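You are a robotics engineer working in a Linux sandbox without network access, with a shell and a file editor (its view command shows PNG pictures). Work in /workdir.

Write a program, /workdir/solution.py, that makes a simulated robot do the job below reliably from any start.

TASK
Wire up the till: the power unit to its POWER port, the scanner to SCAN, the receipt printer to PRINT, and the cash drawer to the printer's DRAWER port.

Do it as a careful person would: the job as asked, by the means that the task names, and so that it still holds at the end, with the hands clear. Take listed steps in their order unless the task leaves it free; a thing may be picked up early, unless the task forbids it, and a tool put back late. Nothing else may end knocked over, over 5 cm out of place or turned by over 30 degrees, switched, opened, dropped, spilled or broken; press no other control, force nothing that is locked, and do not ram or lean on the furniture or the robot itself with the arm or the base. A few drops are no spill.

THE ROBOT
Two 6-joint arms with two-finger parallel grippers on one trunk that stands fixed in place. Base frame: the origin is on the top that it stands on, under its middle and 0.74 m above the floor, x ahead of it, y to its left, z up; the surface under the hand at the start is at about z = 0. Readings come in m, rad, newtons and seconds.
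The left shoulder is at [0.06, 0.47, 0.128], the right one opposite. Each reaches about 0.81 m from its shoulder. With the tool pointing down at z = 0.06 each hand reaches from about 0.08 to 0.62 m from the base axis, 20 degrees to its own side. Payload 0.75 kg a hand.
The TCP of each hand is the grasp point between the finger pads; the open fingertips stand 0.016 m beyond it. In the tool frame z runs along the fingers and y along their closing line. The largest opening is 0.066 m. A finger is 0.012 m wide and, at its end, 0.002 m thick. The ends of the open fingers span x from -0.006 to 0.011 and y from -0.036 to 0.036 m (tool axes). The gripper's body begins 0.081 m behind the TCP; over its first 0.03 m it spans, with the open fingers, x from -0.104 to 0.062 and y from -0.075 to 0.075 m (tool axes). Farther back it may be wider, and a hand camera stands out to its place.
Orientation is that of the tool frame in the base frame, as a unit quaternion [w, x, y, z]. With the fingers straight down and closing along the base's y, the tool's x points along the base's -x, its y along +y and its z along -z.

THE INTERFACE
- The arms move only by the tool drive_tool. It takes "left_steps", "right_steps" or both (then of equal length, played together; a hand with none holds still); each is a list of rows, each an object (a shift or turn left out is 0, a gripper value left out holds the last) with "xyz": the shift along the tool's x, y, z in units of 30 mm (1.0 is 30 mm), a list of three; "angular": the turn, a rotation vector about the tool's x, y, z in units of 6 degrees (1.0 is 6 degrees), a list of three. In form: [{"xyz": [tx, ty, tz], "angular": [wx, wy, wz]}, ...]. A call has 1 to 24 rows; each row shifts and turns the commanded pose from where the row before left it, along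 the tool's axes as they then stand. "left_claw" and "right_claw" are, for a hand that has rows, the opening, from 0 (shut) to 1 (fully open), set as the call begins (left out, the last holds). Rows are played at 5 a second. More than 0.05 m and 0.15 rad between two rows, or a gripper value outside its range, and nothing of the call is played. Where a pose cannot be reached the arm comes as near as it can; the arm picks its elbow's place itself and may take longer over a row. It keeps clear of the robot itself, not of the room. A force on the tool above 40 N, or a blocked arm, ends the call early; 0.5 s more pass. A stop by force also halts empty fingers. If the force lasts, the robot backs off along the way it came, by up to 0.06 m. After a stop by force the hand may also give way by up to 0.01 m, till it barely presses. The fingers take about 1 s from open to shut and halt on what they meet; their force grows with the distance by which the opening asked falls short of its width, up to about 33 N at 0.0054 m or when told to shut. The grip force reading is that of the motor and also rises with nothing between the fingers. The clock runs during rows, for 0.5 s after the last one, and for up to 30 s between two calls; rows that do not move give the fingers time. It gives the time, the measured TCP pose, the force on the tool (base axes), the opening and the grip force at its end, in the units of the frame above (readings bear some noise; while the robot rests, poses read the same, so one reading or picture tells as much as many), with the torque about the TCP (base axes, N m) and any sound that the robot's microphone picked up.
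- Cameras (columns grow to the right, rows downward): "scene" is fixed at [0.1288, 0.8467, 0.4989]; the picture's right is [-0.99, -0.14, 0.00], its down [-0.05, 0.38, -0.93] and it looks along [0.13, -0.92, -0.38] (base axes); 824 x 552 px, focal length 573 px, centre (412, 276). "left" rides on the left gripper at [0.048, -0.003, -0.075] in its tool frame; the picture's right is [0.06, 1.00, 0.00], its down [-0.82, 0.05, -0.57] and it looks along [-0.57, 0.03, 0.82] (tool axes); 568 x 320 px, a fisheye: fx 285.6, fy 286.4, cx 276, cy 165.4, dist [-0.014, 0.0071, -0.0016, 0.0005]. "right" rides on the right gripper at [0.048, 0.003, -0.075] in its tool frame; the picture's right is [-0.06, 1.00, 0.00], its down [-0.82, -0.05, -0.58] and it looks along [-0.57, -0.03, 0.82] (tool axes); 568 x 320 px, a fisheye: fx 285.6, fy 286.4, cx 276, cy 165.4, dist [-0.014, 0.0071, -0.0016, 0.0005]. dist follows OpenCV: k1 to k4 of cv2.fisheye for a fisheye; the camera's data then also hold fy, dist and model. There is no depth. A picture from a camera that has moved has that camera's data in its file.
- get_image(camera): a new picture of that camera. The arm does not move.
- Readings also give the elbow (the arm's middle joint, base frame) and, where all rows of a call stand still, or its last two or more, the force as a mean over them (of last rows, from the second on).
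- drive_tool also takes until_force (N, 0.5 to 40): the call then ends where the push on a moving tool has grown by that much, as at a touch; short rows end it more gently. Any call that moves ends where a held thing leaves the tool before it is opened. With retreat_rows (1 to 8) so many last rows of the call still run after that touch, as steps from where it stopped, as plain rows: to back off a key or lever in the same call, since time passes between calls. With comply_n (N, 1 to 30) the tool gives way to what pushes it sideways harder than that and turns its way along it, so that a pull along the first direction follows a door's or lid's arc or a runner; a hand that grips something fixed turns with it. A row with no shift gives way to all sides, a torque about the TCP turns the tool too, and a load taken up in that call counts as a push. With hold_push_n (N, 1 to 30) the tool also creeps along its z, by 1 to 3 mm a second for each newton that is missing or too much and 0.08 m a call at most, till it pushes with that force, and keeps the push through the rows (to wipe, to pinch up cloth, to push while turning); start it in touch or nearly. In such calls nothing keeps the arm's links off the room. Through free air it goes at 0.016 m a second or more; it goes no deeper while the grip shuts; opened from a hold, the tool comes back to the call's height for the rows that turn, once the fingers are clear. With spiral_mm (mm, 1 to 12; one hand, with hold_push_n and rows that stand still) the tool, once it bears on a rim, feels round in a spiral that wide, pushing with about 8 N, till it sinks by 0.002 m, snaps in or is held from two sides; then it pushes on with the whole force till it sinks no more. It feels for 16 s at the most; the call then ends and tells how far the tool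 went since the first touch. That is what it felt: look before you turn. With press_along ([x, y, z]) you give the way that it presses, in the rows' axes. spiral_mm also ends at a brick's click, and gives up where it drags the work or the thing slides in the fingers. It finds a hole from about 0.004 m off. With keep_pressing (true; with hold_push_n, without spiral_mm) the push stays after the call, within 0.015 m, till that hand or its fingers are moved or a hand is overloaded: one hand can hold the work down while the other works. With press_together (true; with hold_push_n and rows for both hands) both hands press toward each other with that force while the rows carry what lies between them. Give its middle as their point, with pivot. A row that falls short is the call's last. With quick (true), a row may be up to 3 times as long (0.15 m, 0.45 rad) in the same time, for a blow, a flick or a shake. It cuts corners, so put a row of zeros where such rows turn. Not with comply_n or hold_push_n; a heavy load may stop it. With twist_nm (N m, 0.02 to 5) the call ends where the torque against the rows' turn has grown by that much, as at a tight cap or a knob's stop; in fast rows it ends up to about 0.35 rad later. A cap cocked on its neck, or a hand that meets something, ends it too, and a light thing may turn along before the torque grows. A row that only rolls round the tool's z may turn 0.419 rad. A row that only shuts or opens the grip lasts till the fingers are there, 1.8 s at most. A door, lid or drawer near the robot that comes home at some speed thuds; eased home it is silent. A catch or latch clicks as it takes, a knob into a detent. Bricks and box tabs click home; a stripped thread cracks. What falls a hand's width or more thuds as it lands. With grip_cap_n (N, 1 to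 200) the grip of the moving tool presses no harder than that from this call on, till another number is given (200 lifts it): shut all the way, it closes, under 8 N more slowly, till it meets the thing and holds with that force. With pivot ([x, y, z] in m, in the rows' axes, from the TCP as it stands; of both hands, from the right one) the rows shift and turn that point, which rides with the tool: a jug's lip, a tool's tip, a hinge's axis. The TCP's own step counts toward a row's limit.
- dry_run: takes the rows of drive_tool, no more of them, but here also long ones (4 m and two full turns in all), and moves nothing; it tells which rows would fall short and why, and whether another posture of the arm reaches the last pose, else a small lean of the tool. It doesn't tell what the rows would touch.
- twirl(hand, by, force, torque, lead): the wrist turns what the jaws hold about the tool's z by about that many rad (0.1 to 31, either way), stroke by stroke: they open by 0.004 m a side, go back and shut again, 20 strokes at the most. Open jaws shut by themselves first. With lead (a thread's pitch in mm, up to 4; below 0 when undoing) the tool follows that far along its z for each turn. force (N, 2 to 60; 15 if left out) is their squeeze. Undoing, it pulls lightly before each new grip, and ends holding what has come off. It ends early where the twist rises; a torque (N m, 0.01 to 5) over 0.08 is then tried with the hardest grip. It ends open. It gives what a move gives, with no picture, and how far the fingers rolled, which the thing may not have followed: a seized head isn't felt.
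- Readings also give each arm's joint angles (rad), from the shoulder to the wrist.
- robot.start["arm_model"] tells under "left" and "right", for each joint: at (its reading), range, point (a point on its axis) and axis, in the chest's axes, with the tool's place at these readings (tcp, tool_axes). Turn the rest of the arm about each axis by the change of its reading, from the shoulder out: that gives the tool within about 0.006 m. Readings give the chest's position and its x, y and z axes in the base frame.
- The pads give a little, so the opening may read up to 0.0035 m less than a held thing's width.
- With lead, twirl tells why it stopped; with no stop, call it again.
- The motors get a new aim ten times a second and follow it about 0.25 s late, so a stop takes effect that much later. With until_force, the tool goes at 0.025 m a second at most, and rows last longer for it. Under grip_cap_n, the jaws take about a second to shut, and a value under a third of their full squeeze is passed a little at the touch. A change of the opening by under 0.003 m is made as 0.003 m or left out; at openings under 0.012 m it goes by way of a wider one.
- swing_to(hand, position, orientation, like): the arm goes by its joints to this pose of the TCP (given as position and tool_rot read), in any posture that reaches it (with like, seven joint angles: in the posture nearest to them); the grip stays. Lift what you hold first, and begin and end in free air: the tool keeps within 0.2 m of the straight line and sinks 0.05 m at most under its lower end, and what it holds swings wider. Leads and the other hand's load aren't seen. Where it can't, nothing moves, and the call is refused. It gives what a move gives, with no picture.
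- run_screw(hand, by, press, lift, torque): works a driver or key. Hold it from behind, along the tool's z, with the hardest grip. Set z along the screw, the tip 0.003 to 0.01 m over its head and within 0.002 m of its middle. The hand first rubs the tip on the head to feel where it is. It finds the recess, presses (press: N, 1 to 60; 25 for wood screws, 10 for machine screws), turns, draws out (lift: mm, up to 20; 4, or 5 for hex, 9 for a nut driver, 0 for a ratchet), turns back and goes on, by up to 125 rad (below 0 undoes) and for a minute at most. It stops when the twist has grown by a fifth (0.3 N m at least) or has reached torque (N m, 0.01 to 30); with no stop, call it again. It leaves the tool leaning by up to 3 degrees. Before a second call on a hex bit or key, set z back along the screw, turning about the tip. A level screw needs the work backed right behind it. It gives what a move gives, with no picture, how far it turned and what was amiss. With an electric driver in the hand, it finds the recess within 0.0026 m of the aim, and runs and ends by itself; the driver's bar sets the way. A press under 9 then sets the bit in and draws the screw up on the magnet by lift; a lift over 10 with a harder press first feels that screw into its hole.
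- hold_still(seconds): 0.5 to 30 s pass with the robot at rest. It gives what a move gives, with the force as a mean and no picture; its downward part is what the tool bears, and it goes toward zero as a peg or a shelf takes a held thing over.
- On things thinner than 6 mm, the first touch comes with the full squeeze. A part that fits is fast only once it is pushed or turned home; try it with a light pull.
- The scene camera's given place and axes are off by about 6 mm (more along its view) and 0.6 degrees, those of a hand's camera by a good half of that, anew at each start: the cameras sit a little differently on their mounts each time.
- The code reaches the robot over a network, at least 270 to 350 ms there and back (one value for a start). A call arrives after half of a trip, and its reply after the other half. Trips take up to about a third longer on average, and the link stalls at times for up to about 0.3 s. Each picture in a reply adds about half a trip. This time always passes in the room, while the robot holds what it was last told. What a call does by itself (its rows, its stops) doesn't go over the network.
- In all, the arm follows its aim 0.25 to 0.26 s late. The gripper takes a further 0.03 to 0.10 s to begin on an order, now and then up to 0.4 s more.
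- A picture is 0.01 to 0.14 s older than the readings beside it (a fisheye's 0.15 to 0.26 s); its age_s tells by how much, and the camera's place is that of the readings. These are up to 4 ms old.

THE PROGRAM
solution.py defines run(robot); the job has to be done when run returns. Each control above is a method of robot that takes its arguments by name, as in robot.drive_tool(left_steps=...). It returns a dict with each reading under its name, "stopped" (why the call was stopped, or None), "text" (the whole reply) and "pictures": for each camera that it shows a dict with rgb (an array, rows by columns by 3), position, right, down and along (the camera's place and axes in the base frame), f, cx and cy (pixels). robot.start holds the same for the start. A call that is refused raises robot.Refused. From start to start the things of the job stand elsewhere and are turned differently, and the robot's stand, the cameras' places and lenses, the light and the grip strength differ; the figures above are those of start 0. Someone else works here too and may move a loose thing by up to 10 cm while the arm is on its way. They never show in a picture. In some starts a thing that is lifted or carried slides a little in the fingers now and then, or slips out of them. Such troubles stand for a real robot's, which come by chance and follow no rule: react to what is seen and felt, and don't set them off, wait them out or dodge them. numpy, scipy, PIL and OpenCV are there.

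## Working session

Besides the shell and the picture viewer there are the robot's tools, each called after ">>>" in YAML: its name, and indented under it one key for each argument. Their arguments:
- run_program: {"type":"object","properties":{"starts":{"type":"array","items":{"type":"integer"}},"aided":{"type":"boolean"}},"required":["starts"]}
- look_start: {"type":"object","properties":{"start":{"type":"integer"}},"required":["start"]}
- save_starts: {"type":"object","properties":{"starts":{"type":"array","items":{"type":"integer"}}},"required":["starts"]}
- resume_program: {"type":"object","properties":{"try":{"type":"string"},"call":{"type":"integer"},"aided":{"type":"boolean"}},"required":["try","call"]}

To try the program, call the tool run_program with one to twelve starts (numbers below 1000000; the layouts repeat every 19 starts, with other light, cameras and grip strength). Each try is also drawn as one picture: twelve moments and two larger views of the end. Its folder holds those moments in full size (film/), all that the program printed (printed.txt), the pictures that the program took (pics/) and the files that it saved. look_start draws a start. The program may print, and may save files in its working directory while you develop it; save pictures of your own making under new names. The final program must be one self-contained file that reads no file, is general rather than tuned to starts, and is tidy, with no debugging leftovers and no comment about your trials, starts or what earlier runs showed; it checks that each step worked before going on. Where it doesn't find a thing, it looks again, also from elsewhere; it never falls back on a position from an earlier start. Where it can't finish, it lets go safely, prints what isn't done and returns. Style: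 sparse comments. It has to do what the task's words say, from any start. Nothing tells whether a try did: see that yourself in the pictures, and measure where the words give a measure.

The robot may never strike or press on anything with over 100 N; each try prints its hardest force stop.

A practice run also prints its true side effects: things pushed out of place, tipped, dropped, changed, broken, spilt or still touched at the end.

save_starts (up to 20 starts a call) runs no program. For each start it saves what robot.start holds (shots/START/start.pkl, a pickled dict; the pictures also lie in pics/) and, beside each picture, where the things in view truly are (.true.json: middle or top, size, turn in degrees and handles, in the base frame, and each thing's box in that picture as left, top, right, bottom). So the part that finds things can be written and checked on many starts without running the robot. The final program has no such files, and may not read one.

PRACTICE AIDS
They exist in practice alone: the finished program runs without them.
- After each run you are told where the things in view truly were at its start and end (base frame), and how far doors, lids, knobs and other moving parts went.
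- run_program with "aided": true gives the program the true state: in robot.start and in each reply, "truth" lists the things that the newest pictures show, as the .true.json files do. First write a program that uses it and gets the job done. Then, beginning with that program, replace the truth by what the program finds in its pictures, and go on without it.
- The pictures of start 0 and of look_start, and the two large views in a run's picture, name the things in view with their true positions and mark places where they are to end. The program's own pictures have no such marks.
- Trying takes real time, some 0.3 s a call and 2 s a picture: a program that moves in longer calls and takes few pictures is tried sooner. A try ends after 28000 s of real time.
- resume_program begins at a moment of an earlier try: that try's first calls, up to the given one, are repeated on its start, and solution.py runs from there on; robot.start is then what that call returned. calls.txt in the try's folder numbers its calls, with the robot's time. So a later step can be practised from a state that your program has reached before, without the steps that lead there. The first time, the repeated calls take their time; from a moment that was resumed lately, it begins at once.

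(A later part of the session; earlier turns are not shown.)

```bash
cd /workdir; ls; wc -l src/*.py dev/*.py; cat dev/build.sh dev/stub.py dev/log.py; cat src/a_geom.py
```

```text
dev
pics
runs
shots
solution.py
src
start0
view
    91 src/a_geom.py
   191 src/b_face.py
   162 src/c_plug.py
   122 src/d_arm.py
   221 src/e_rig.py
   404 src/f_job.py
    84 dev/ba.py
    20 dev/c1.py
    17 dev/em.py
   117 dev/face.py
    40 dev/glob_.py
    15 dev/h1.py
  1191 dev/job.py
    15 dev/k1.py
    10 dev/k2.py
    83 dev/kin.py
    14 dev/log.py
    16 dev/mm.py
    20 dev/mont.py
    61 dev/plug.py
    15 dev/stub.py
     7 dev/t1.py
    22 dev/t10.py
    17 dev/t2.py
    27 dev/t3.py
    13 dev/t4.py
    38 dev/t5.py
    18 dev/t6.py
    22 dev/t7.py
    17 dev/t8.py
    25 dev/t9.py
    17 dev/top.py
     6 dev/tx.py
    17 dev/v1.py
    19 dev/v2.py
    14 dev/v3.py
    13 dev/v4.py
    16 dev/v5.py
    22 dev/v6.py
    18 dev/v6b.py
    11 dev/vl.py
  3268 total
cd /workdir; cat src/?_*.py > dev/job.py
python3 - <<'P'
s=open('/workdir/dev/job.py').read(); compile(s,'job','exec')
open('/workdir/solution.py','w').write('SOURCE='+repr(s)+'\n'+open('/workdir/dev/stub.py').read())
P
import sys,time,traceback; sys.path.insert(0,'/workdir/dev')
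from log import Log
import numpy as np
np.set_printoptions(suppress=True,precision=1,linewidth=200)
R=None
def note(*a):
    s=f'[{len(R.calls)}] '+' '.join(('%.4g'%x if isinstance(x,float) else str(x)) for x in a); R.notes.append(s)
    if a[0]=='TROUBLE': print(s[:150])
_G={'note':note}
exec(compile(SOURCE,'job','exec'),_G)
def run(robot):
    global R; R=Log(robot); t=time.process_time()
    try: _G['run'](R)
    finally:
        R.save(); open('notes.txt','w').write('\n'.join(R.notes)+'\n'); print('cpu',round(time.process_time()-t))
import pickle
class Log:
    """Wraps the robot and records everything."""
    def __init__(s,robot): s._r=robot; s.start=robot.start; s.Refused=robot.Refused; s.calls=[]; s.notes=[]
    def __getattr__(s,n):
        f=getattr(s._r,n)
        def g(**k):
            r=f(**k); c=dict(r)
            if 'pictures' in c: c['pictures']={a:dict(b) for a,b in c['pictures'].items()}
            s.calls.append((n,k,c)); return r
        return g
    def save(s):
        st={k:v for k,v in s.start.items()}
        pickle.dump(dict(start=st,calls=s.calls,notes=s.notes),open('log.pkl','wb'))
"""Wires up the till with two arms, guided by the hand cameras. Lengths in m unless marked."""
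import functools
import itertools

import cv2
import numpy as np
from numpy.linalg import inv, norm
from scipy.spatial.transform import Rotation

# ---------------------------------------------------------------- geometry


def rot(axis, angle):
    c, s = np.cos(angle), np.sin(angle)
    i, j = (axis + 1) % 3, (axis + 2) % 3
    R = np.eye(3)
    R[i, i], R[i, j], R[j, i], R[j, j] = c, -s, s, c
    return R


def frame(R=np.eye(3), p=(0, 0, 0)):
    M = np.eye(4)
    M[:3, :3], M[:3, 3] = R, p
    return M


def shift(x=0.0, y=0.0, z=0.0):
    return frame(p=(x, y, z))


def apply(M, points):
    return np.asarray(points, float) @ M[:3, :3].T + M[:3, 3]


def from_vector(v):
    return frame(cv2.Rodrigues(np.array(v[3:6], float))[0], v[:3])


def to_vector(M):
    return np.r_[M[:3, 3], Rotation.from_matrix(M[:3, :3]).as_rotvec()]


def tool_pose(x, y, z, yaw=0.0, tilt=0.0, lean=0.0):
    """Fingers down, then tilted towards the heading `yaw` and leant about it (degrees)."""
    R = rot(2, np.radians(yaw)) @ rot(0, np.radians(lean)) @ rot(1, -np.radians(tilt))
    return frame(R @ np.diag([-1.0, 1, -1]), (x, y, z))


def tool_numbers(M):
    yaw, lean, tilt = Rotation.from_matrix(M[:3, :3] @ np.diag([-1.0, 1, -1])).as_euler('ZXY', degrees=True)
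    return np.r_[M[:3, 3], yaw, -tilt, lean]


def heading(M):
    return np.degrees(np.arctan2(M[1, 0], M[0, 0]))


def wrap(degrees):
    return (degrees + 180) % 360 - 180


def jacobian(f, v, step=1e-6):
    r = f(v)
    return r, np.stack([(f(v + step * e) - r) / step for e in np.eye(len(v))], -1)


# ---------------------------------------------------------------- pictures


def camera_pose(pic):
    u, _, v = np.linalg.svd(np.array([pic['right'], pic['down'], pic['along']]).T)
    return frame(u @ v, pic['position'])


def project(pic, X):
    r = np.hypot(X[..., 0], X[..., 1]) + 1e-12
    t = np.arctan2(r, X[..., 2])
    k, t2 = pic['dist'], t * t
    s = t * (1 + t2 * (k[0] + t2 * (k[1] + t2 * (k[2] + t2 * k[3])))) / r
    return np.stack([pic['cx'] + pic['f'] * s * X[..., 0], pic['cy'] + pic['fy'] * s * X[..., 1]], -1)


def sample(image, uv, how=cv2.INTER_LINEAR):
    uv = uv.astype('f4')
    return cv2.remap(image, uv[..., 0], uv[..., 1], how)


def blur(image, sigma):
    return cv2.GaussianBlur(image, (0, 0), sigma)
```

```bash
cd /workdir; cat src/b_face.py src/c_plug.py
```

```text
# ---------------------------------------------------------------- the devices' faces
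# Row frame: origin at the SCAN port, x into the devices, y to the left, z up.


def arc(x, y, a, b, start, end):
    t = np.radians(np.linspace(start, end, 13))
    return list(zip(x + a * np.cos(t), y + b * np.sin(t)))


CAP = 688
GLYPHS = {
    ' ': (278, []),
    'A': (722, [[(75, 0), (345, CAP), (377, CAP), (647, 0)], [(190, 230), (532, 230)]]),
    'C': (722, [arc(378, 344, 265, 296, 32, 328)]),
    'D': (722, [[(140, 55), (140, 633)] + arc(340, 344, 268, 289, 90, -90) + [(140, 55)]]),
    'E': (667, [[(560, 633), (140, 633), (140, 55), (570, 55)], [(140, 350), (525, 350)]]),
    'H': (722, [[(140, 0), (140, CAP)], [(583, 0), (583, CAP)], [(140, 355), (583, 355)]]),
    'I': (278, [[(139, 0), (139, CAP)]]),
    'K': (722, [[(140, 0), (140, CAP)], [(590, CAP), (200, 300)], [(340, 390), (630, 0)]]),
    'L': (611, [[(140, CAP), (140, 55), (520, 55)]]),
    'N': (722, [[(130, 0), (130, CAP), (170, CAP), (555, 0), (590, 0), (590, CAP)]]),
    'O': (778, [arc(389, 344, 275, 296, 0, 180) + arc(389, 344, 275, 296, 180, 360)]),
    'P': (667, [[(140, 0), (140, 633)] + arc(380, 465, 180, 168, 90, -90) + [(140, 297)]]),
    'R': (722, [[(140, 0), (140, 633)] + arc(410, 475, 185, 158, 90, -90) + [(140, 317)], [(400, 317), (610, 0)]]),
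    'S': (667, [arc(333, 500, 205, 143, 15, 250) + arc(333, 195, 222, 150, 70, -165)]),
    'T': (611, [[(305, 0), (305, 633)], [(70, 633), (540, 633)]]),
    'U': (722, [[(132, CAP)] + arc(361, 270, 229, 222, 180, 360) + [(590, CAP)]]),
    'W': (944, [[(70, CAP), (255, 0), (472, CAP), (690, 0), (874, CAP)]]),
}

# In mm: place along the row, hole (height 0: round), dark housing, labels (text, y, z, width).
PORTS = {
    'OUT': (310, (6.5, 0), True, [('OUT', 0, 16, 25), ('POWER UNIT', 0, 32, 66)]),
    'SCANNER': (195, (13.5, 6), False, [('DATA', 0, 16, 32.6), ('SCANNER', 0, 32, 60.3)]),
    'POWER': (70, (6.5, 0), True, [('POWER', 0, 16, 41.8)]),
    'SCAN': (0, (13.5, 6), True, [('SCAN', 0, 16, 33.1), ('TILL', 0, 36.3, 32.8)]),
    'PRINT': (-70, (13.5, 6), True, [('PRINT', 0, 16, 41.6)]),
    'PRINTER': (-177, (13.5, 6), False, [('DATA', 0, 16, 32.6), ('RECEIPT PRINTER', -33, 48, 106.9)]),
    'DRAWER': (-243, (13, 9.5), False, [('DRAWER', 0, 16, 49.4)]),
    'LOCK': (-375, (13, 9.5), True, [('LOCK', 0, 16, 33.3), ('CASH DRAWER', -30, 36, 88.4)]),
}
PORT_HEIGHT = 0.032
PLATE = (28.2, 20)
LEFT, RIGHT, TOP, BOTTOM, GRAIN = 55, -90, 60, -20, 0.5


@functools.lru_cache(None)
def drawing(port):
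    """The expected look of the face round a port, and its cells (y, z, half width, half height)."""
    _, (width, height), dark, labels = PORTS[port]
    s = 4 / GRAIN
    image, cells = np.zeros((int((TOP - BOTTOM) * s), int((LEFT - RIGHT) * s)), 'u1'), []

    def pixel(y, z):
        return np.round(16 * (np.stack([LEFT - np.asarray(y), TOP - np.asarray(z)], -1) * s - 0.5)).astype('i4')

    def box(w, h, value):
        y, z = np.array([[1, 1, -1, -1], [1, -1, -1, 1]]) * [[w / 2 - 0.5 / s], [h / 2 - 0.5 / s]]
        cv2.fillConvexPoly(image, pixel(y, z), value, 8, 4)

    for text, y, z, w in labels:
        unit = w / sum(GLYPHS[c][0] for c in text)
        h, y, ink = CAP * unit, y + w / 2, np.zeros_like(image)
        for advance, strokes in map(GLYPHS.get, text):
            for stroke in map(np.array, strokes):
                line = pixel(y - stroke[:, 0] * unit, z + stroke[:, 1] * unit - h / 2)
                cv2.polylines(ink, [line], False, 255, round(122 * unit * s), 8, 4)
            if strokes:
                cells.append((y - advance * unit / 2, z, max(advance * unit / 2 + 1, 4), h / 2 + 1.5))
            y -= advance * unit
        band = slice(round((TOP - z - h / 2) * s), round((TOP - z + h / 2) * s))
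        image[band] |= ink[band]
    if dark:
        box(*PLATE, 255)
        cells += [(a * PLATE[0] / 2, b * (PLATE[1] / 2 - 1), 4.5, 4.5) for a in (1, -1) for b in (1, -1)]
        cells.append((0, PLATE[1] / 2, 6, 3.5))
    if height:
        box(width, height, 0 if dark else 255)
    else:
        cv2.circle(image, pixel(0, 0), int(16 * (width / 2 * s - 0.5)), 0 if dark else 255, -1, 8, 4)
    cells.append((0, 0, width / 2 + 3, (height or width) / 2 + 3))
    image = cv2.resize(image.astype('f4') / 255, None, fx=0.25, fy=0.25, interpolation=cv2.INTER_AREA)
    return (image if dark else 1 - image), cells


def head_on(pic, camera, x, ys, zs):
    """The picture as seen head-on in the upright plane at x, dithered so that no part is blank."""
    Y, Z = np.meshgrid(ys, zs)
    uv = project(pic, apply(inv(camera), np.stack([np.full_like(Y, x), Y, Z], -1)))
    dither = np.random.default_rng(0).uniform(-0.5, 0.5, Y.shape).astype('f4')
    return sample(pic['gray'], uv, cv2.INTER_CUBIC) + dither


def correlate(image, pattern):
    return np.clip(np.nan_to_num(cv2.matchTemplate(image, pattern, cv2.TM_CCOEFF_NORMED)), -1, 1)


def match_cells(pic, camera, port, pad):
    """Finds a port's letters and corners within `pad` mm: (point, ray, weight matrix) for each."""
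    origin = np.array([0, PORTS[port][0], 0]) / 1000
    seen = apply(inv(camera), origin)
    distance = norm(seen)
    if seen[2] < 0.41 * distance or distance > 0.42:
        return []
    pattern, cells = drawing(port)
    pixel = 1000 * distance / pic['f']
    pattern = blur(pattern, 0.9 * pixel / GRAIN / np.sqrt(max(-camera[0, 3] / distance, 0.3)))
    n, k = int(pad / GRAIN), int(2 / GRAIN)
    ys = LEFT - GRAIN * (np.arange(-n, pattern.shape[1] + n) + 0.5)
    zs = TOP - GRAIN * (np.arange(-n, pattern.shape[0] + n) + 0.5)
    image = head_on(pic, camera, 0, origin[1] + ys / 1000, zs / 1000)
    maps = []
    for y, z, a, b in cells:
        c0, c1, r0, r1 = (int(v / GRAIN) for v in (LEFT - y - a, LEFT - y + a, TOP - z - b, TOP - z + b))
        maps.append(correlate(image[r0:r1 + 2 * n, c0:c1 + 2 * n], pattern[r0:r1, c0:c1]))
    votes = blur((np.clip(2 * np.array(maps) - 1, 0, 1) ** 2).sum(0), 1.0)
    if votes.max() < (1.6 if pad > 5 else 0.8):
        return []
    r0, c0 = np.maximum(np.array(np.unravel_index(votes.argmax(), votes.shape)) - k, 0)
    found = []
    for (y, z, _, _), scores in zip(cells, maps):
        w = scores[r0:r0 + 2 * k + 1, c0:c0 + 2 * k + 1]
        i, j = np.unravel_index(w.argmax(), w.shape)
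        if w[i, j] < 0.78 or not (0 < i < w.shape[0] - 1 and 0 < j < w.shape[1] - 1):
            continue
        w = w[i - 1:i + 2, j - 1:j + 2]
        cross = (w[2, 0] + w[0, 2] - w[2, 2] - w[0, 0]) / 4
        curve = np.array([[2 * w[1, 1] - w[1, 2] - w[1, 0], cross], [cross, 2 * w[1, 1] - w[2, 1] - w[0, 1]]])
        if np.linalg.eigvalsh(curve)[0] < 1e-3:
            continue
        off = np.clip(inv(curve) @ [w[1, 2] - w[1, 0], w[2, 1] - w[0, 1]] / 2, -1, 1) + [c0 + j - n, r0 + i - n]
        point = origin + np.array([0, y, z]) / 1000
        ray = apply(inv(camera), point - np.r_[0, off] * GRAIN / 1000)
        spread = 0.02 * GRAIN ** 2 * (1.01 - w[1, 1]) * inv(curve) + (0.06 ** 2 + (0.12 * pixel) ** 2) * np.eye(2)
        found.append((point, ray, 1000 * np.linalg.cholesky(inv(spread)).T))
    return found


def locate_camera(pic, guess, pad, sigma):
    """The camera's pose in the row frame: (pose, information from the picture, good cells) or None."""
    prior, v = np.repeat(sigma, 3) ** -2.0, np.zeros(6)
    for pad, slack in ((pad, 4), (4, 1), (2.5, 1)):
        found = [m for port in PORTS for m in match_cells(pic, guess @ from_vector(v), port, pad)]
        if len(found) < 4:
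            return None
        points, rays, weights = map(np.array, zip(*found))

        def misses(v):
            camera = guess @ from_vector(v)
            d = rays @ camera[:3, :3].T
            hits = camera[:3, 3] - d * camera[0, 3] / d[:, :1]
            return np.einsum('nij,nj->ni', weights, (hits - points)[:, 1:]) / slack

        for _ in range(12):
            r, J = jacobian(misses, v)
            size = norm(r, axis=1)
            w = 1 / (1 + (size / max(2.0, 1.2 * np.median(size))) ** 2)
            information = np.einsum('n,nia,nib->ab', w, J, J)
            v = v - np.linalg.solve(information + np.diag(prior), np.einsum('n,nia,ni->a', w, J, r) + prior * v)
    return guess @ from_vector(v), information, int(np.sum(size < 3))


def search_till(pic, camera):
    """Like locate_camera, but knowing only the camera's rough pose in the base frame."""
    def sharpen(image):
        return blur(image, 0.9) - blur(image, 2.5)

    parts = []
    for port in ('POWER', 'SCAN', 'PRINT'):
        pattern = sharpen(cv2.resize(drawing(port)[0], None, fx=GRAIN, fy=GRAIN, interpolation=cv2.INTER_AREA))
        for z, a, b in [(round(z), round(w / 2 + 3), 7) for _, _, z, w in PORTS[port][3]] + [(0, 17, 12)]:
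            parts.append((pattern[TOP - z - b:TOP - z + b, LEFT - a:LEFT + a], 100 + PORTS[port][0] + a, z + b))
    (x, y, z), depth = camera[:3, 3], 0.25
    flat = head_on(pic, camera, x + depth, y + 0.3 - np.arange(600) / 1000, z + 0.1 - np.arange(600) / 1000)
    guesses = []
    for scale in np.exp(np.arange(*np.log([(0.25 - x) / depth, (0.47 - x) / depth]), 0.05)):
        for roll in np.radians((-6, -3, 0, 3, 6)):
            A = scale * rot(2, -roll)[:2, :2]
            image = sharpen(cv2.warpAffine(flat, np.c_[A, [300, 120 - 1000 * z] - A @ [300, 100]], (600, 150)))
            votes = np.zeros((200, 800), 'f4')
            for pattern, c, r in parts:
                m = np.maximum(correlate(image, pattern) - 0.45, 0) ** 2
                votes[r:r + m.shape[0], c:c + m.shape[1]] += cv2.dilate(m, np.ones((5, 7)))
            r, c = np.unravel_index(votes.argmax(), votes.shape)
            place = (-scale * depth, (c - 400) / 1000, z - 0.12 + r / 1000)
            guesses.append((votes[r, c], frame(rot(0, -roll) @ camera[:3, :3], place)))
    guesses.sort(key=lambda g: -g[0])
    fits = [locate_camera(pic, guess, 8, (0.03, 0.07)) for _, guess in guesses[:4]]
    return max(filter(None, fits), key=lambda fit: fit[2], default=None)


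# ---------------------------------------------------------------- plugs
# Plug frame: origin in the middle of the body, x towards the tip, z up.
BODY, ROUNDING = np.array([0.030, 0.017, 0.015]), 0.003
TIP = {'red': 0.010, 'blue': 0.010, 'black': 0.010, 'yellow': 0.014}
LYING = BODY[2] / 2
HULL = np.array([np.array(corner) * (BODY / 2 - ROUNDING + ROUNDING * (rot(2, a) @ rot(1, -b))[:, 0])
                 for corner in itertools.product((1, -1), repeat=3)
                 for a, b in itertools.product(np.linspace(0, np.pi / 2, 5), repeat=2)])


def likeness(rgb, colour):
    """From 0 to 1, in a picture balanced so that the counter is grey at 170."""
    r, g, b = np.moveaxis(rgb + 4.0, -1, 0)
    total = r + g + b
    if colour == 'red':
        return np.clip(((r - np.maximum(g, b)) / total - 0.05) / 0.13, 0, 1)
    if colour == 'yellow':
        return np.clip(((np.minimum(r, g) - b) / total - 0.06) / 0.11, 0, 1)
    if colour == 'blue':
        return np.clip(((b - r) / total - 0.09) / 0.13, 0, 1)
    return np.clip((130 - total / 3) / 50, 0, 1) * np.clip(2.5 - np.ptp(rgb, axis=-1) / (total / 3 + 30) / 0.2, 0, 1)


def finger_outline(side, gap):
    """Corners of a finger as the hand's camera sees it, in tool axes."""
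    corners = np.array([(-22.4, 5.3, -45), (-0.6, -0.7, 15), (9.5, -0.6, 15), (20.9, 25.3, -42)]) / 1000
    return (corners + [0, gap / 2, 0]) * [1, side, 1]


def finger_mask(pic, camera_in_tool, gap):
    mask = np.zeros(pic['gray'].shape, 'u1')
    for side in (1, -1):
        root = np.array([(0.036, gap / 2 + 0.032, -0.045), (0.04, 0.1, -0.06), (-0.04, 0.1, -0.1)]) * [1, side, 1]
        corners = np.vstack([finger_outline(side, gap), root])
        border = np.vstack([np.linspace(a, b, 12) for a, b in zip(corners, np.roll(corners, 1, 0))])
        cv2.fillPoly(mask, [project(pic, apply(inv(camera_in_tool), border)).round().astype('i4')], 1)
    return cv2.dilate(mask, np.ones((5, 5), 'u1'))


def with_normals(pic, M, points, tangents):
    uv = project(pic, apply(M, points))
    t = project(pic, apply(M, points + 0.05 * tangents)) - uv
    return uv, t[:, ::-1] * [1, -1] / (norm(t, axis=1, keepdims=True) + 1e-12)


def plug_outline(pic, M, step=0.0012):
    """Points on the silhouette of a plug at M in the camera's frame, their pixels and outward normals."""
    distance = norm(M[:3, 3])
    view = M[:3, 3] / distance
    across = np.cross([0, 1, 0], view)
    X = apply(M, HULL)
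    flat = X @ np.c_[across, np.cross(view, across)] / norm(across) / (X @ view)[:, None] * distance
    ring = cv2.convexHull(flat.astype('f4'), returnPoints=False)[:, 0]
    ring = np.r_[ring, ring[0]]
    length = np.r_[0, np.cumsum(norm(np.diff(flat[ring], axis=0), axis=1))]
    before, points, after = (np.stack([np.interp((np.arange(0, length[-1], step) + d) % length[-1], length, v)
                                       for v in HULL[ring].T], -1) for d in (-step / 3, 0, step / 3))
    uv, normals = with_normals(pic, M, points, after - before)
    normals *= np.sign(((uv - uv.mean(0)) * normals).sum(1))[:, None]
    stem = project(pic, apply(M, np.outer(np.linspace(-0.014, -0.045, 14), [1, 0, 0])))
    keep = norm(uv[:, None] - stem, axis=-1).min(1) > 0.0048 * pic['f'] / distance
    keep &= (sample(pic['free'], uv[None], cv2.INTER_NEAREST)[0] > 0)
    return points[keep], uv[keep], normals[keep]


def find_edges(image, uv, normals, reach, colour):
    """Where the colour ends along each normal, and how surely."""
    t = np.arange(-reach - 3, reach + 3.01, 0.5)
    along = normals[:, ::-1] * [-1, 1]
    profile = sum(sample(image, (uv + k * along)[:, None] + t[:, None] * normals[:, None]) for k in (-1, 0, 1)) / 3
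    like = likeness(profile, colour)
    score = (norm(profile[:, 8:-4] - profile[:, 4:-8], axis=-1) * like[:, 2:-10]
             * np.clip(like[:, 2:-10] - like[:, 10:-2], 0, 1) * np.exp(-0.5 * (t[6:-6] / (reach + 1)) ** 2))
    i, k = np.arange(len(uv)), score.argmax(1)
    window = profile[i[:, None], k[:, None] + np.arange(2, 11)]
    step = window[:, 0] - window[:, -1]
    contrast = norm(step, axis=1)
    inside = np.clip(np.einsum('nkc,nc->nk', window - window[:, -1:], step) / (contrast[:, None] ** 2 + 1e-6), 0, 1)
    edges = uv + (t[k + 2] + 0.5 * (inside.sum(1) - 0.5))[:, None] * normals
    return edges, (score[i, k] > 5) * np.clip(contrast / 50, 0, 1)


def fit_outline(pic, guess, sigma, outline, colour, reaches):
    """Moves a thing (pose in the camera's frame) onto its edges: (pose, length of the outline that fits, share)."""
    prior, v = np.array(sigma, float) ** -2, np.zeros(6)
    for reach in reaches:
        points, uv, normals = outline(pic, guess @ from_vector(v))
        if len(points) < 8:
            return guess, 0, 0.0
        edges, sure = find_edges(pic['balanced'], uv, normals, reach, colour)

        def misses(v):
            return ((project(pic, apply(guess @ from_vector(v), points)) - edges) * normals).sum(1)

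        for _ in range(3):
            r, J = jacobian(misses, v)
            w = sure / (1 + (r / (0.3 * reach)) ** 2) ** 2 / (0.4 * reach) ** 2
            v = v - np.linalg.solve(J.T * w @ J + np.diag(prior), J.T * w @ r + prior * v)
    good = (abs(misses(v)) < 1) & (sure > 0.2)
    return guess @ from_vector(v), int(good.sum()), good.mean()


def from_above(pic, xs, ys, z):
    """Pixels of a level grid, and which of them the camera sees well."""
    X, Y = np.meshgrid(xs, ys, indexing='ij')
    points = np.stack([X, Y, np.full_like(X, z)], -1)
    uv = project(pic, apply(inv(pic['camera']), points))
    distance = norm(points - pic['camera'][:3, 3], axis=-1)
    return uv, (sample(pic['free'], uv, cv2.INTER_NEAREST) > 0) & (distance < min(0.5, 2.6 * pic['camera'][2, 3]))


def best_heading(pic, like, place):
    """The lying plug near `place` whose body and strain relief cover the colour best: (overlap, pose)."""
    to_camera = inv(pic['camera'])
    centre = apply(to_camera, place)
    pixel = norm(centre) / pic['f']
    half = int(0.036 / pixel)
    corner = project(pic, centre).round() - half
    grid = corner + np.stack(np.meshgrid(*[np.arange(2 * half + 1)] * 2), -1)
    seen, free = sample(like, grid, cv2.INTER_NEAREST), sample(pic['free'], grid, cv2.INTER_NEAREST)
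    tries = []
    for angle in np.radians(np.arange(0, 360, 10)):
        M = frame(rot(2, angle), place)
        body, stem = np.zeros((2,) + seen.shape, 'u1')
        hull, line = ((16 * (project(pic, apply(to_camera @ M, p)) - corner)).astype('i4')
                      for p in (HULL[::6], [(-0.016, 0, 0), (-0.030, 0, 0)]))
        cv2.fillConvexPoly(body, cv2.convexHull(hull), 1, 8, 4)
        cv2.polylines(stem, [line], False, 1, max(1, round(0.004 / pixel)), 8, 4)
        wide = int(0.004 / pixel) * 2 + 1
        rim = cv2.dilate(body, np.ones((wide, wide), 'u1')) > (body | stem)
        inside, tail, outside = (np.sum(seen * free * part) / (np.sum(free * part) + 3) for part in (body, stem > body, rim))
        tries.append((inside + 0.4 * tail - outside, M))
    return max(tries, key=lambda t: t[0])


def fit_lying(pic, colour, guess):
    """The pose of a plug lying about at `guess`, and the share of its outline that fits."""
    M, count, share = fit_outline(pic, inv(pic['camera']) @ guess, (0.006, 0.006, 0.002, 0.03, 0.05, 0.25),
                                  plug_outline, colour, (5, 3, 2, 2))
    return pic['camera'] @ M, share * min(1, count / 35)


def find_plugs(pic, colour, front):
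    """The plugs of a colour that lie in view before the devices: (pose, share of the outline that fits)."""
    xs, ys = np.arange(-0.06, front, 0.0015), np.arange(-0.6, 0.6, 0.0015)
    like = likeness(pic['balanced'], colour).astype('f4')
    uv, seen = from_above(pic, xs, ys, LYING)
    depth = 0.0015 * cv2.distanceTransform(((sample(like, uv) > 0.5) & seen).astype('u1'), cv2.DIST_L2, 5)
    count, labels, stats, middles = cv2.connectedComponentsWithStats((depth > 0.0062).astype('u1'))
    plugs = []
    for k in range(1, count):
        if depth[labels == k].max() > 0.018 or stats[k, 2:4].max() > 34:
            continue
        place = (xs[0] + 0.0015 * middles[k, 1], ys[0] + 0.0015 * middles[k, 0], LYING)
        overlap, guess = best_heading(pic, like, place)
        if overlap > 0.75:
            M, share = fit_lying(pic, colour, guess)
            if share > 0.55 and share + overlap > 1.6:
                plugs.append((M, share))
    return plugs
```

```bash
cd /workdir; cat src/d_arm.py src/e_rig.py
```

```text
# ---------------------------------------------------------------- the arms
UPPER_ARM, FOREARM, HAND = np.array([0.05955, 0, 0.3]), 0.3, 0.1997
JOINT_LOW = np.array([-3.0, -1.75, 0.5, -2.95, 0.2, -2.98])
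JOINT_HIGH = np.array([3.0, 1.18, 3.03, 2.95, 2.13, 2.98])
STIFFNESS = np.array([65, 250, 200, 70, 100, 50.0])
STICKING = np.array([3.5, 7, 6.5, 2.5, 2.2, 5]) / 1000
ERROR_SPREAD = np.array([15, 10, 10, 50, 20, 60, 3.5, 3.5, 3.5, 4, 4, 4]) / 1000
OPEN = 0.066

# Outline of the hand in tool axes (mm); the fingers' y is counted from their inner face.
FINGER = np.array([(-4, 2, 16), (8, 2, 16), (-11, 8, 0), (14, 8, 0), (-17, 14, -15), (20, 14, -15),
                   (-24, 20, -28), (26, 20, -28), (0, 22, -30), (-30, 26, -42), (32, 26, -42), (0, 27, -45),
                   (-22, 28, -60), (22, 28, -60)]) / 1000
PALM = np.array([(x, y, z) for y in range(-76, 77, 19) for x, z in ((-30, -100), (30, -100))]
                + [(x, y, -78) for y in range(-68, 69, 17) for x in (-20, 20)]
                + [(x, y, z) for y in (-22, 0, 22) for x, z in ((-112, -122), (-104, -108), (-95, -95), (-62, -110))]
                + [(55, 0, -75), (63, 0, -87)]) / 1000


class Arm:
    """Kinematics of one arm, with what has been learnt of its errors."""

    def __init__(self, name, start):
        self.name = name
        self.side = 1 if name == 'right' else -1
        self.shoulder = np.array([0.06, -0.47 * self.side, 0.128])
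        self.errors = np.zeros(12)
        self.read(start)
        self.aim = self.q.copy()
        self.slack = np.zeros(6)
        self.mount = inv(self.forward(self.q)) @ camera_pose(start['pictures'][name])
        self.eye = None
        self.held = None

    def read(self, reply):
        R = Rotation.from_quat(np.roll(reply[self.name + '_tool_rot'], -1)).as_matrix()
        self.q = self.inverse(frame(R, reply[self.name + '_position']))
        if self.q is None:
            self.q = np.delete(reply[self.name + '_joint angles'], 2)
        self.force = np.array(reply[self.name + '_ft_force'])
        self.gap = reply[self.name + '_finger_gap']

    def links(self, q):
        upper = rot(2, self.side * q[0]) @ rot(1, q[1])
        fore = upper @ rot(1, q[2])
        elbow = self.shoulder + upper @ UPPER_ARM
        wrist = elbow + FOREARM * fore[:, 2]
        R = fore @ rot(2, self.side * q[3]) @ rot(1, q[4]) @ rot(2, self.side * q[5])
        return frame(R, wrist + HAND * R[:, 2]), wrist, elbow, self.shoulder + UPPER_ARM[2] * upper[:, 2]

    def forward(self, q):
        return self.links(q)[0]

    def inverse(self, M):
        w = M[:3, 3] - HAND * M[:3, 2] - self.shoulder
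        r, d, upper = np.hypot(w[0], w[1]), norm(w), norm(UPPER_ARM)
        cosine = (upper ** 2 + d ** 2 - FOREARM ** 2) / (2 * upper * d)
        if abs(cosine) > 1:
            return None
        azimuth, a = np.arctan2(w[1], w[0]), np.arctan2(r, w[2]) - np.arccos(cosine)
        lift = a - np.arctan2(UPPER_ARM[0], UPPER_ARM[2])
        fore = np.arctan2(r - upper * np.sin(a), w[2] - upper * np.cos(a))
        W = (rot(2, azimuth) @ rot(1, fore)).T @ M[:3, :3]
        return np.array([self.side * azimuth, lift, fore - lift, self.side * np.arctan2(W[1, 2], W[0, 2]),
                         np.arccos(np.clip(W[2, 2], -1, 1)), self.side * np.arctan2(W[2, 1], -W[2, 0])])

    def tool(self, q=None):
        """Where the tool truly is, now or at other joint readings."""
        return self.forward((self.q if q is None else q) + self.errors[:6])

    def camera(self, q, errors):
        return self.forward(q + errors[:6]) @ self.mount @ from_vector(errors[6:])

    def camera_in_tool(self):
        return self.mount @ from_vector(self.errors[6:])

    def rates(self, q):
        """The tool's shift and turn in base axes for each joint."""
        back = frame(self.forward(q)[:3, :3].T)
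        return jacobian(lambda v: to_vector(self.forward(v) @ back), q)[1]

    def joints_for(self, M):
        """The joint readings that truly put the tool at M, or None."""
        q = self.inverse(M)
        if q is not None:
            q = q - self.errors[:6]
            if np.all(q > JOINT_LOW) and np.all(q < JOINT_HIGH):
                return q
        return None

    def line(self, start, goal, step):
        """Joint readings along a straight move of the tool, or None."""
        a, b = tool_numbers(start), tool_numbers(goal)
        count = int(max(norm(b[:3] - a[:3]) / step, norm(b[3:] - a[3:]) / (220 * step))) + 1
        path = [self.joints_for(tool_pose(*n)) for n in np.linspace(a, b, count + 1)]
        if any(q is None for q in path) or abs(np.diff(path, axis=0)).max() > 0.6:
            return None
        return path[1:]

    def swing(self, a, b):
        """Joint readings evenly between a and b, close enough to be rows."""
        poses = [self.forward(q) for q in np.linspace(a, b, 7)]
        steps = np.array([to_vector(inv(A) @ B) for A, B in zip(poses, poses[1:])])
        count = int(6 * max(norm(steps[:, :3], axis=1).max() / 0.035, norm(steps[:, 3:], axis=1).max() / 0.13)) + 1
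        return list(np.linspace(a, b, count + 1)[1:])

    def rows(self, start, path):
        poses = [self.forward(q) for q in [start] + list(path)]
        steps = [to_vector(inv(A) @ B) for A, B in zip(poses, poses[1:])]
        return [{'xyz': list(v[:3] / 0.03), 'angular': list(v[3:] / np.radians(6))} for v in steps]

    def shape(self, q, gap):
        """Balls that cover the arm: centres and radii. The hand's outline comes first."""
        M, wrist, elbow, top = self.links(q + self.errors[:6])
        finger = FINGER + [0, gap / 2, 0]
        hand = apply(M, np.vstack([finger, finger * [1, -1, 1], PALM]))
        fore = np.vstack([apply(M, [(0, 0, -0.125), (0, 0, -0.165)]), np.linspace(wrist, elbow, 7)])
        across = 0.045 * rot(2, self.side * q[0])[:, 1]
        beam = [top + across, top - across, elbow + across, elbow - across]
        return np.vstack([hand, fore, beam]), np.r_[np.zeros(len(hand)), np.full(len(fore), 0.037), np.full(4, 0.013)]


# ---------------------------------------------------------------- moving and looking
# What stands on the counter, in the row frame (mm): x from, x to, y from, y to, height.
FURNITURE = np.array([
    (0, 130, 270, 350, 82), (0, 100, 153, 237, 80), (14, 90, 163, 227, 168),
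    (0, 250, -110, 110, 78), (95, 250, -135, 135, 335),
    (0, 180, -275, -145, 96), (15, 160, -267, -153, 118), (0, 300, -498, -312, 92),
    (65, 400, 345, 700, 330), (-400, 400, 505, 800, 90), (-900, 900, -900, -660, 2000)]) / 1000
MAST = np.array([(0, 0, 0), (-0.27, 0, 0.5)])
PARKED = {'left': (0.23, 0.42, 0.24, -20), 'right': (0.30, -0.45, 0.22, 0)}
# Views of the faces for learning an arm's errors: row x and y, height, yaw, tilt, lean.
SURVEY = {
    'left': [(-0.10, -0.06, 0.08, -25, 25, 10), (-0.10, 0, 0.08, 25, 40, 0), (-0.12, 0, 0.10, 65, 25, 0),
             (-0.09, 0.195, 0.08, 15, 35, -15), (-0.07, 0.29, 0.08, 0, 22, 0), (-0.12, 0.15, 0.10, -65, 25, 0)],
    'right': [(-0.10, -0.03, 0.08, 25, 40, 0), (-0.12, -0.2, 0.10, 65, 25, 0), (-0.08, -0.177, 0.07, 0, 35, 15),
              (-0.06, -0.34, 0.07, 0, 35, 0), (-0.10, -0.243, 0.08, -20, 25, -15), (-0.12, -0.2, 0.10, -65, 25, 0)]}


class Trouble(Exception):
    """A step did not work."""


class Rig:
    """Both arms in front of the devices: safe moves, pictures, and calibration."""

    def __init__(self, robot):
        self.robot = robot
        self.left, self.right = self.arms = Arm('left', robot.start), Arm('right', robot.start)
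        self.row = shift(0.28, 0.075, PORT_HEIGHT)
        self.views = []
        self.whites = {}

    def port(self, name):
        return self.row @ shift(y=PORTS[name][0] / 1000)

    def clearance(self, arm, q, gap):
        """The arm's distance from the furniture, the hand's height, and its distance from the robot's body."""
        centres, radii = arm.shape(q, gap)
        x, y, _ = apply(inv(self.row), centres).T[:, :, None]
        x0, x1, y0, y1, top = FURNITURE.T
        out = np.stack([np.maximum(x0 - x, x - x1), np.maximum(y0 - y, y - y1), centres[:, 2:] - top])
        room = (norm(np.maximum(out, 0), axis=0) + np.minimum(out.max(0), 0)).min(1) - radii
        hand = centres[radii == 0]
        base = norm(hand - np.minimum(arm.shoulder, hand * [0, 0, 1] + [9, 9, 0]), axis=1).min() - 0.085
        mast = norm(centres - np.outer(np.clip(centres @ MAST[1] / (MAST[1] @ MAST[1]), 0, 1), MAST[1]), axis=1) - radii
        return np.array([room.min(), hand[:, 2].min(), min(base, mast.min() - 0.03)])

    def is_clear(self, arm, path, gap, room, floor):
        return path is not None and all(np.all(self.clearance(arm, q, gap) > (room, floor, 0)) for q in path)

    def accepts(self, arm, path):
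        """Whether the robot itself would take this path; it is asked only near its own body."""
        if min(self.clearance(arm, q, OPEN)[2] for q in path) > 0.06:
            return True
        path = arm.swing(arm.aim, path[0]) + list(path)
        path = [path[round(i)] for i in np.linspace(len(path) - 1, 0, min(len(path), 24))[::-1]]
        try:
            return 'fall short' not in self.robot.dry_run(**{arm.name + '_steps': arm.rows(arm.aim, path)})['text']
        except self.robot.Refused:
            return False

    def play(self, arm, aims, gap=None, rest=1):
        """Sends the arm through these joint aims."""
        aims = [q for a, b in zip([arm.aim] + aims, aims) for q in arm.swing(a, b)] + [(aims or [arm.aim])[-1]] * rest
        for i in range(0, len(aims), 24):
            order = {arm.name + '_steps': arm.rows(arm.aim, aims[i:i + 24])}
            if gap is not None:
                order[arm.name + '_claw'] = gap / OPEN
            try:
                reply = self.robot.drive_tool(**order)
            except self.robot.Refused as refusal:
                raise Trouble(f'a move was refused: {refusal}')
            for q in aims[i:i + 24]:
                arm.slack, arm.aim = np.clip(arm.slack + q - arm.aim, -STICKING, STICKING), q
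            for each in self.arms:
                each.read(reply)
            if reply['stopped'] or 'out of reach' in reply['text']:
                for each in self.arms if reply['stopped'] else [arm]:
                    each.aim, each.slack = each.q.copy(), np.zeros(6)
                raise Trouble(reply['stopped'] or 'a pose was out of reach')

    def glide(self, arm, goal, step=0.008):
        """A short straight move that allows for the joints' sticking."""
        path = arm.line(arm.tool(), goal, step)
        if path is None:
            raise Trouble('a pose was out of reach')
        change = path[-1] - arm.q
        loosen = np.where(abs(change) > 0.0008, STICKING * np.sign(change) - arm.slack, 0)
        self.play(arm, [arm.aim + loosen + q - arm.q for q in path])

    def settle(self, arm, goal, tolerance, tries=3):
        for _ in range(tries):
            if norm(arm.tool()[:3, 3] - goal[:3, 3]) < tolerance:
                break
            self.glide(arm, goal)
        return norm(arm.tool()[:3, 3] - goal[:3, 3])

    def route(self, arm, goal, gap=OPEN):
        """The legs of a free move to the tool pose `goal`, or None."""
        def escapes(q):
            found = [(0, [q])]
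            for x, z in ((0, 0.05), (-0.05, 0.05), (0, 0.12), (-0.07, 0.12), (0, 0.2)):
                via = arm.joints_for(shift(x, 0, z) @ arm.tool(q))
                if via is not None and abs(via - q).max() < 1.5:
                    found.append((np.hypot(x, z), [q, via]))
            return found

        end = arm.joints_for(goal)
        if end is None or not self.is_clear(arm, [end], gap, 0.004, 0.005):
            return None
        least = np.minimum(self.clearance(arm, arm.aim, gap), self.clearance(arm, end, gap)) - 0.002
        least = np.minimum(least, (0.018, 0.05, 0.01))
        hub = arm.joints_for(tool_pose(0.24, -0.14 * arm.side, 0.16, 30 * arm.side, 10))
        choices = [(a + b + c, up + middle + down[::-1]) for a, up in escapes(arm.aim) for b, down in escapes(end)
                   for c, middle in ((0, []), (0.3, [hub]))]
        asked = 0
        for _, stops in sorted(choices, key=lambda choice: choice[0]):
            legs = [arm.swing(a, b) for a, b in zip(stops, stops[1:])]
            if all(np.all(self.clearance(arm, q, gap) > least) for leg in legs for q in leg):
                if self.accepts(arm, sum(legs, [])):
                    return legs
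                asked += 1
                if asked == 3:
                    break
        return None

    def travel(self, arm, goal, gap=OPEN):
        """Parks the other arm and makes a free move if there is a way."""
        self.park(self.left if arm is self.right else self.right)
        legs = self.route(arm, goal, max(gap, arm.gap))
        for leg in legs or []:
            self.play(arm, leg, gap, rest=leg is legs[-1])
        if legs and abs(arm.gap - gap) > 0.002:
            self.play(arm, [], gap, rest=3)
        return legs is not None

    def park(self, arm):
        goal = tool_pose(*PARKED[arm.name])
        if norm(arm.tool()[:3, 3] - goal[:3, 3]) > 0.04:
            for leg in self.route(arm, goal) or []:
                self.play(arm, leg, rest=0)

    def look(self, arm):
        pic = dict(self.robot.get_image(camera=arm.name)['pictures'][arm.name])
        q = arm.inverse(camera_pose(pic) @ inv(arm.mount))
        pic['q'] = arm.q if q is None else q
        pic['camera'] = arm.camera(pic['q'], arm.errors)
        pic['gray'] = pic['rgb'][..., :2].astype('f4').mean(-1)
        pic['free'] = 1 - finger_mask(pic, arm.camera_in_tool(), arm.gap)
        uv, seen = from_above(pic, np.arange(0.05, self.row[0, 3] - 0.01, 0.005), np.arange(-0.45, 0.45, 0.005), 0)
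        counter = sample(pic['rgb'], uv)[seen].astype('f4')
        if len(counter) > 200:
            self.whites[arm] = np.median(counter[counter.sum(1) >= np.median(counter.sum(1))], 0)
        white = self.whites.get(arm, np.percentile(pic['rgb'], 85, axis=(0, 1)))
        pic['balanced'] = blur(pic['rgb'] * (170 / white).astype('f4'), 0.6)
        return pic

    def learn(self, arm=None, pic=None, fit=None):
        """Adds a view of the faces, and fits the row's place and the arms' errors to all views."""
        if fit:
            spread = 2 * inv(fit[1] + np.diag(np.repeat([0.02, 0.06], 3) ** -2.0))
            spread += np.diag(np.repeat([0.0007, 0.003], 3) ** 2)
            self.views.append((arm, pic['q'], fit[0], np.linalg.cholesky(inv(spread)).T))

        def unpack(v):
            return frame(rot(2, v[3]), v[:3]), {self.left: v[4:16], self.right: v[16:]}

        def misses(v):
            row, errors = unpack(v)
            out = [(v - np.r_[0.35, 0.05, PORT_HEIGHT, np.zeros(25)]) / np.r_[1, 1, 0.0005, 0.005, ERROR_SPREAD, ERROR_SPREAD]]
            out += [(errors[a][6:9] - a.eye) / 0.0007 for a in self.arms if a.eye is not None]
            for a, q, seen, weight in self.views:
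                r = weight @ to_vector(inv(row @ seen) @ a.camera(q, errors[a]))
                out.append(r / (1 + r @ r / 25) ** 0.25)
            return np.concatenate(out)

        v = np.r_[self.row[:3, 3], np.radians(heading(self.row)), self.left.errors, self.right.errors]
        for _ in range(8):
            r, J = jacobian(misses, v)
            v = v - np.linalg.lstsq(J, r, rcond=None)[0]
        self.row, errors = unpack(v)
        for each in self.arms:
            each.errors = errors[each]

    def find_eye(self, arm, pics):
        """Measures where the camera sits against the open fingers, which stay dark in all pictures."""
        brightest = np.sort([pic['balanced'].mean(-1) for pic in pics], 0)[-2 if len(pics) > 5 else -1]
        points, tangents = [], []
        for side in (1, -1):
            corners = finger_outline(side, OPEN)
            for k, span in enumerate(((0.62, 0.97, 14), (0.15, 0.85, 8), (0.04, 0.3, 14))):
                points += list(corners[k] + np.outer(np.linspace(*span), corners[k + 1] - corners[k]))
                tangents += [side * (corners[k + 1] - corners[k])] * span[2]
        points, tangents = np.array(points), np.array(tangents)
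        M, _, share = fit_outline(dict(pics[0], balanced=np.dstack([brightest] * 3)), inv(arm.mount),
                                  (0.004, 0.004, 0.004, 0.002, 0.002, 0.002),
                                  lambda pic, M: (points, *with_normals(pic, M, points, tangents)), 'black', (24, 12, 6, 3, 2))
        if share > 0.7:
            arm.eye = to_vector(inv(arm.mount) @ inv(M))[:3]
            self.learn()

    def calibrate(self, arm):
        """Finds the till with this arm's camera, then learns the arm's errors from several views."""
        for y, z, yaw in ((0.08, 0.14, 5), (0.02, 0.12, 0), (0.13, 0.12, 0), (0.05, 0.17, 15), (-0.05, 0.13, 10)):
            if self.travel(arm, tool_pose(0.2, y - 0.04 * arm.side, z, yaw * arm.side, 25)):
                pic = self.look(arm)
                fit = search_till(pic, pic['camera'])
                if fit and fit[2] >= 18:
                    break
        else:
            raise Trouble('the till was not found')
        self.learn(arm, pic, fit)
        pics = [pic]
        for x, y, z, *angles in SURVEY[arm.name]:
            if self.travel(arm, tool_pose(self.row[0, 3] + x, self.row[1, 3] + y, z, *angles)):
                pics.append(self.look(arm))
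                fit = locate_camera(pics[-1], inv(self.row) @ pics[-1]['camera'], 20, (0.02, 0.06))
                if fit and fit[2] >= 14:
                    self.learn(arm, pics[-1], fit)
        self.find_eye(arm, pics)
```

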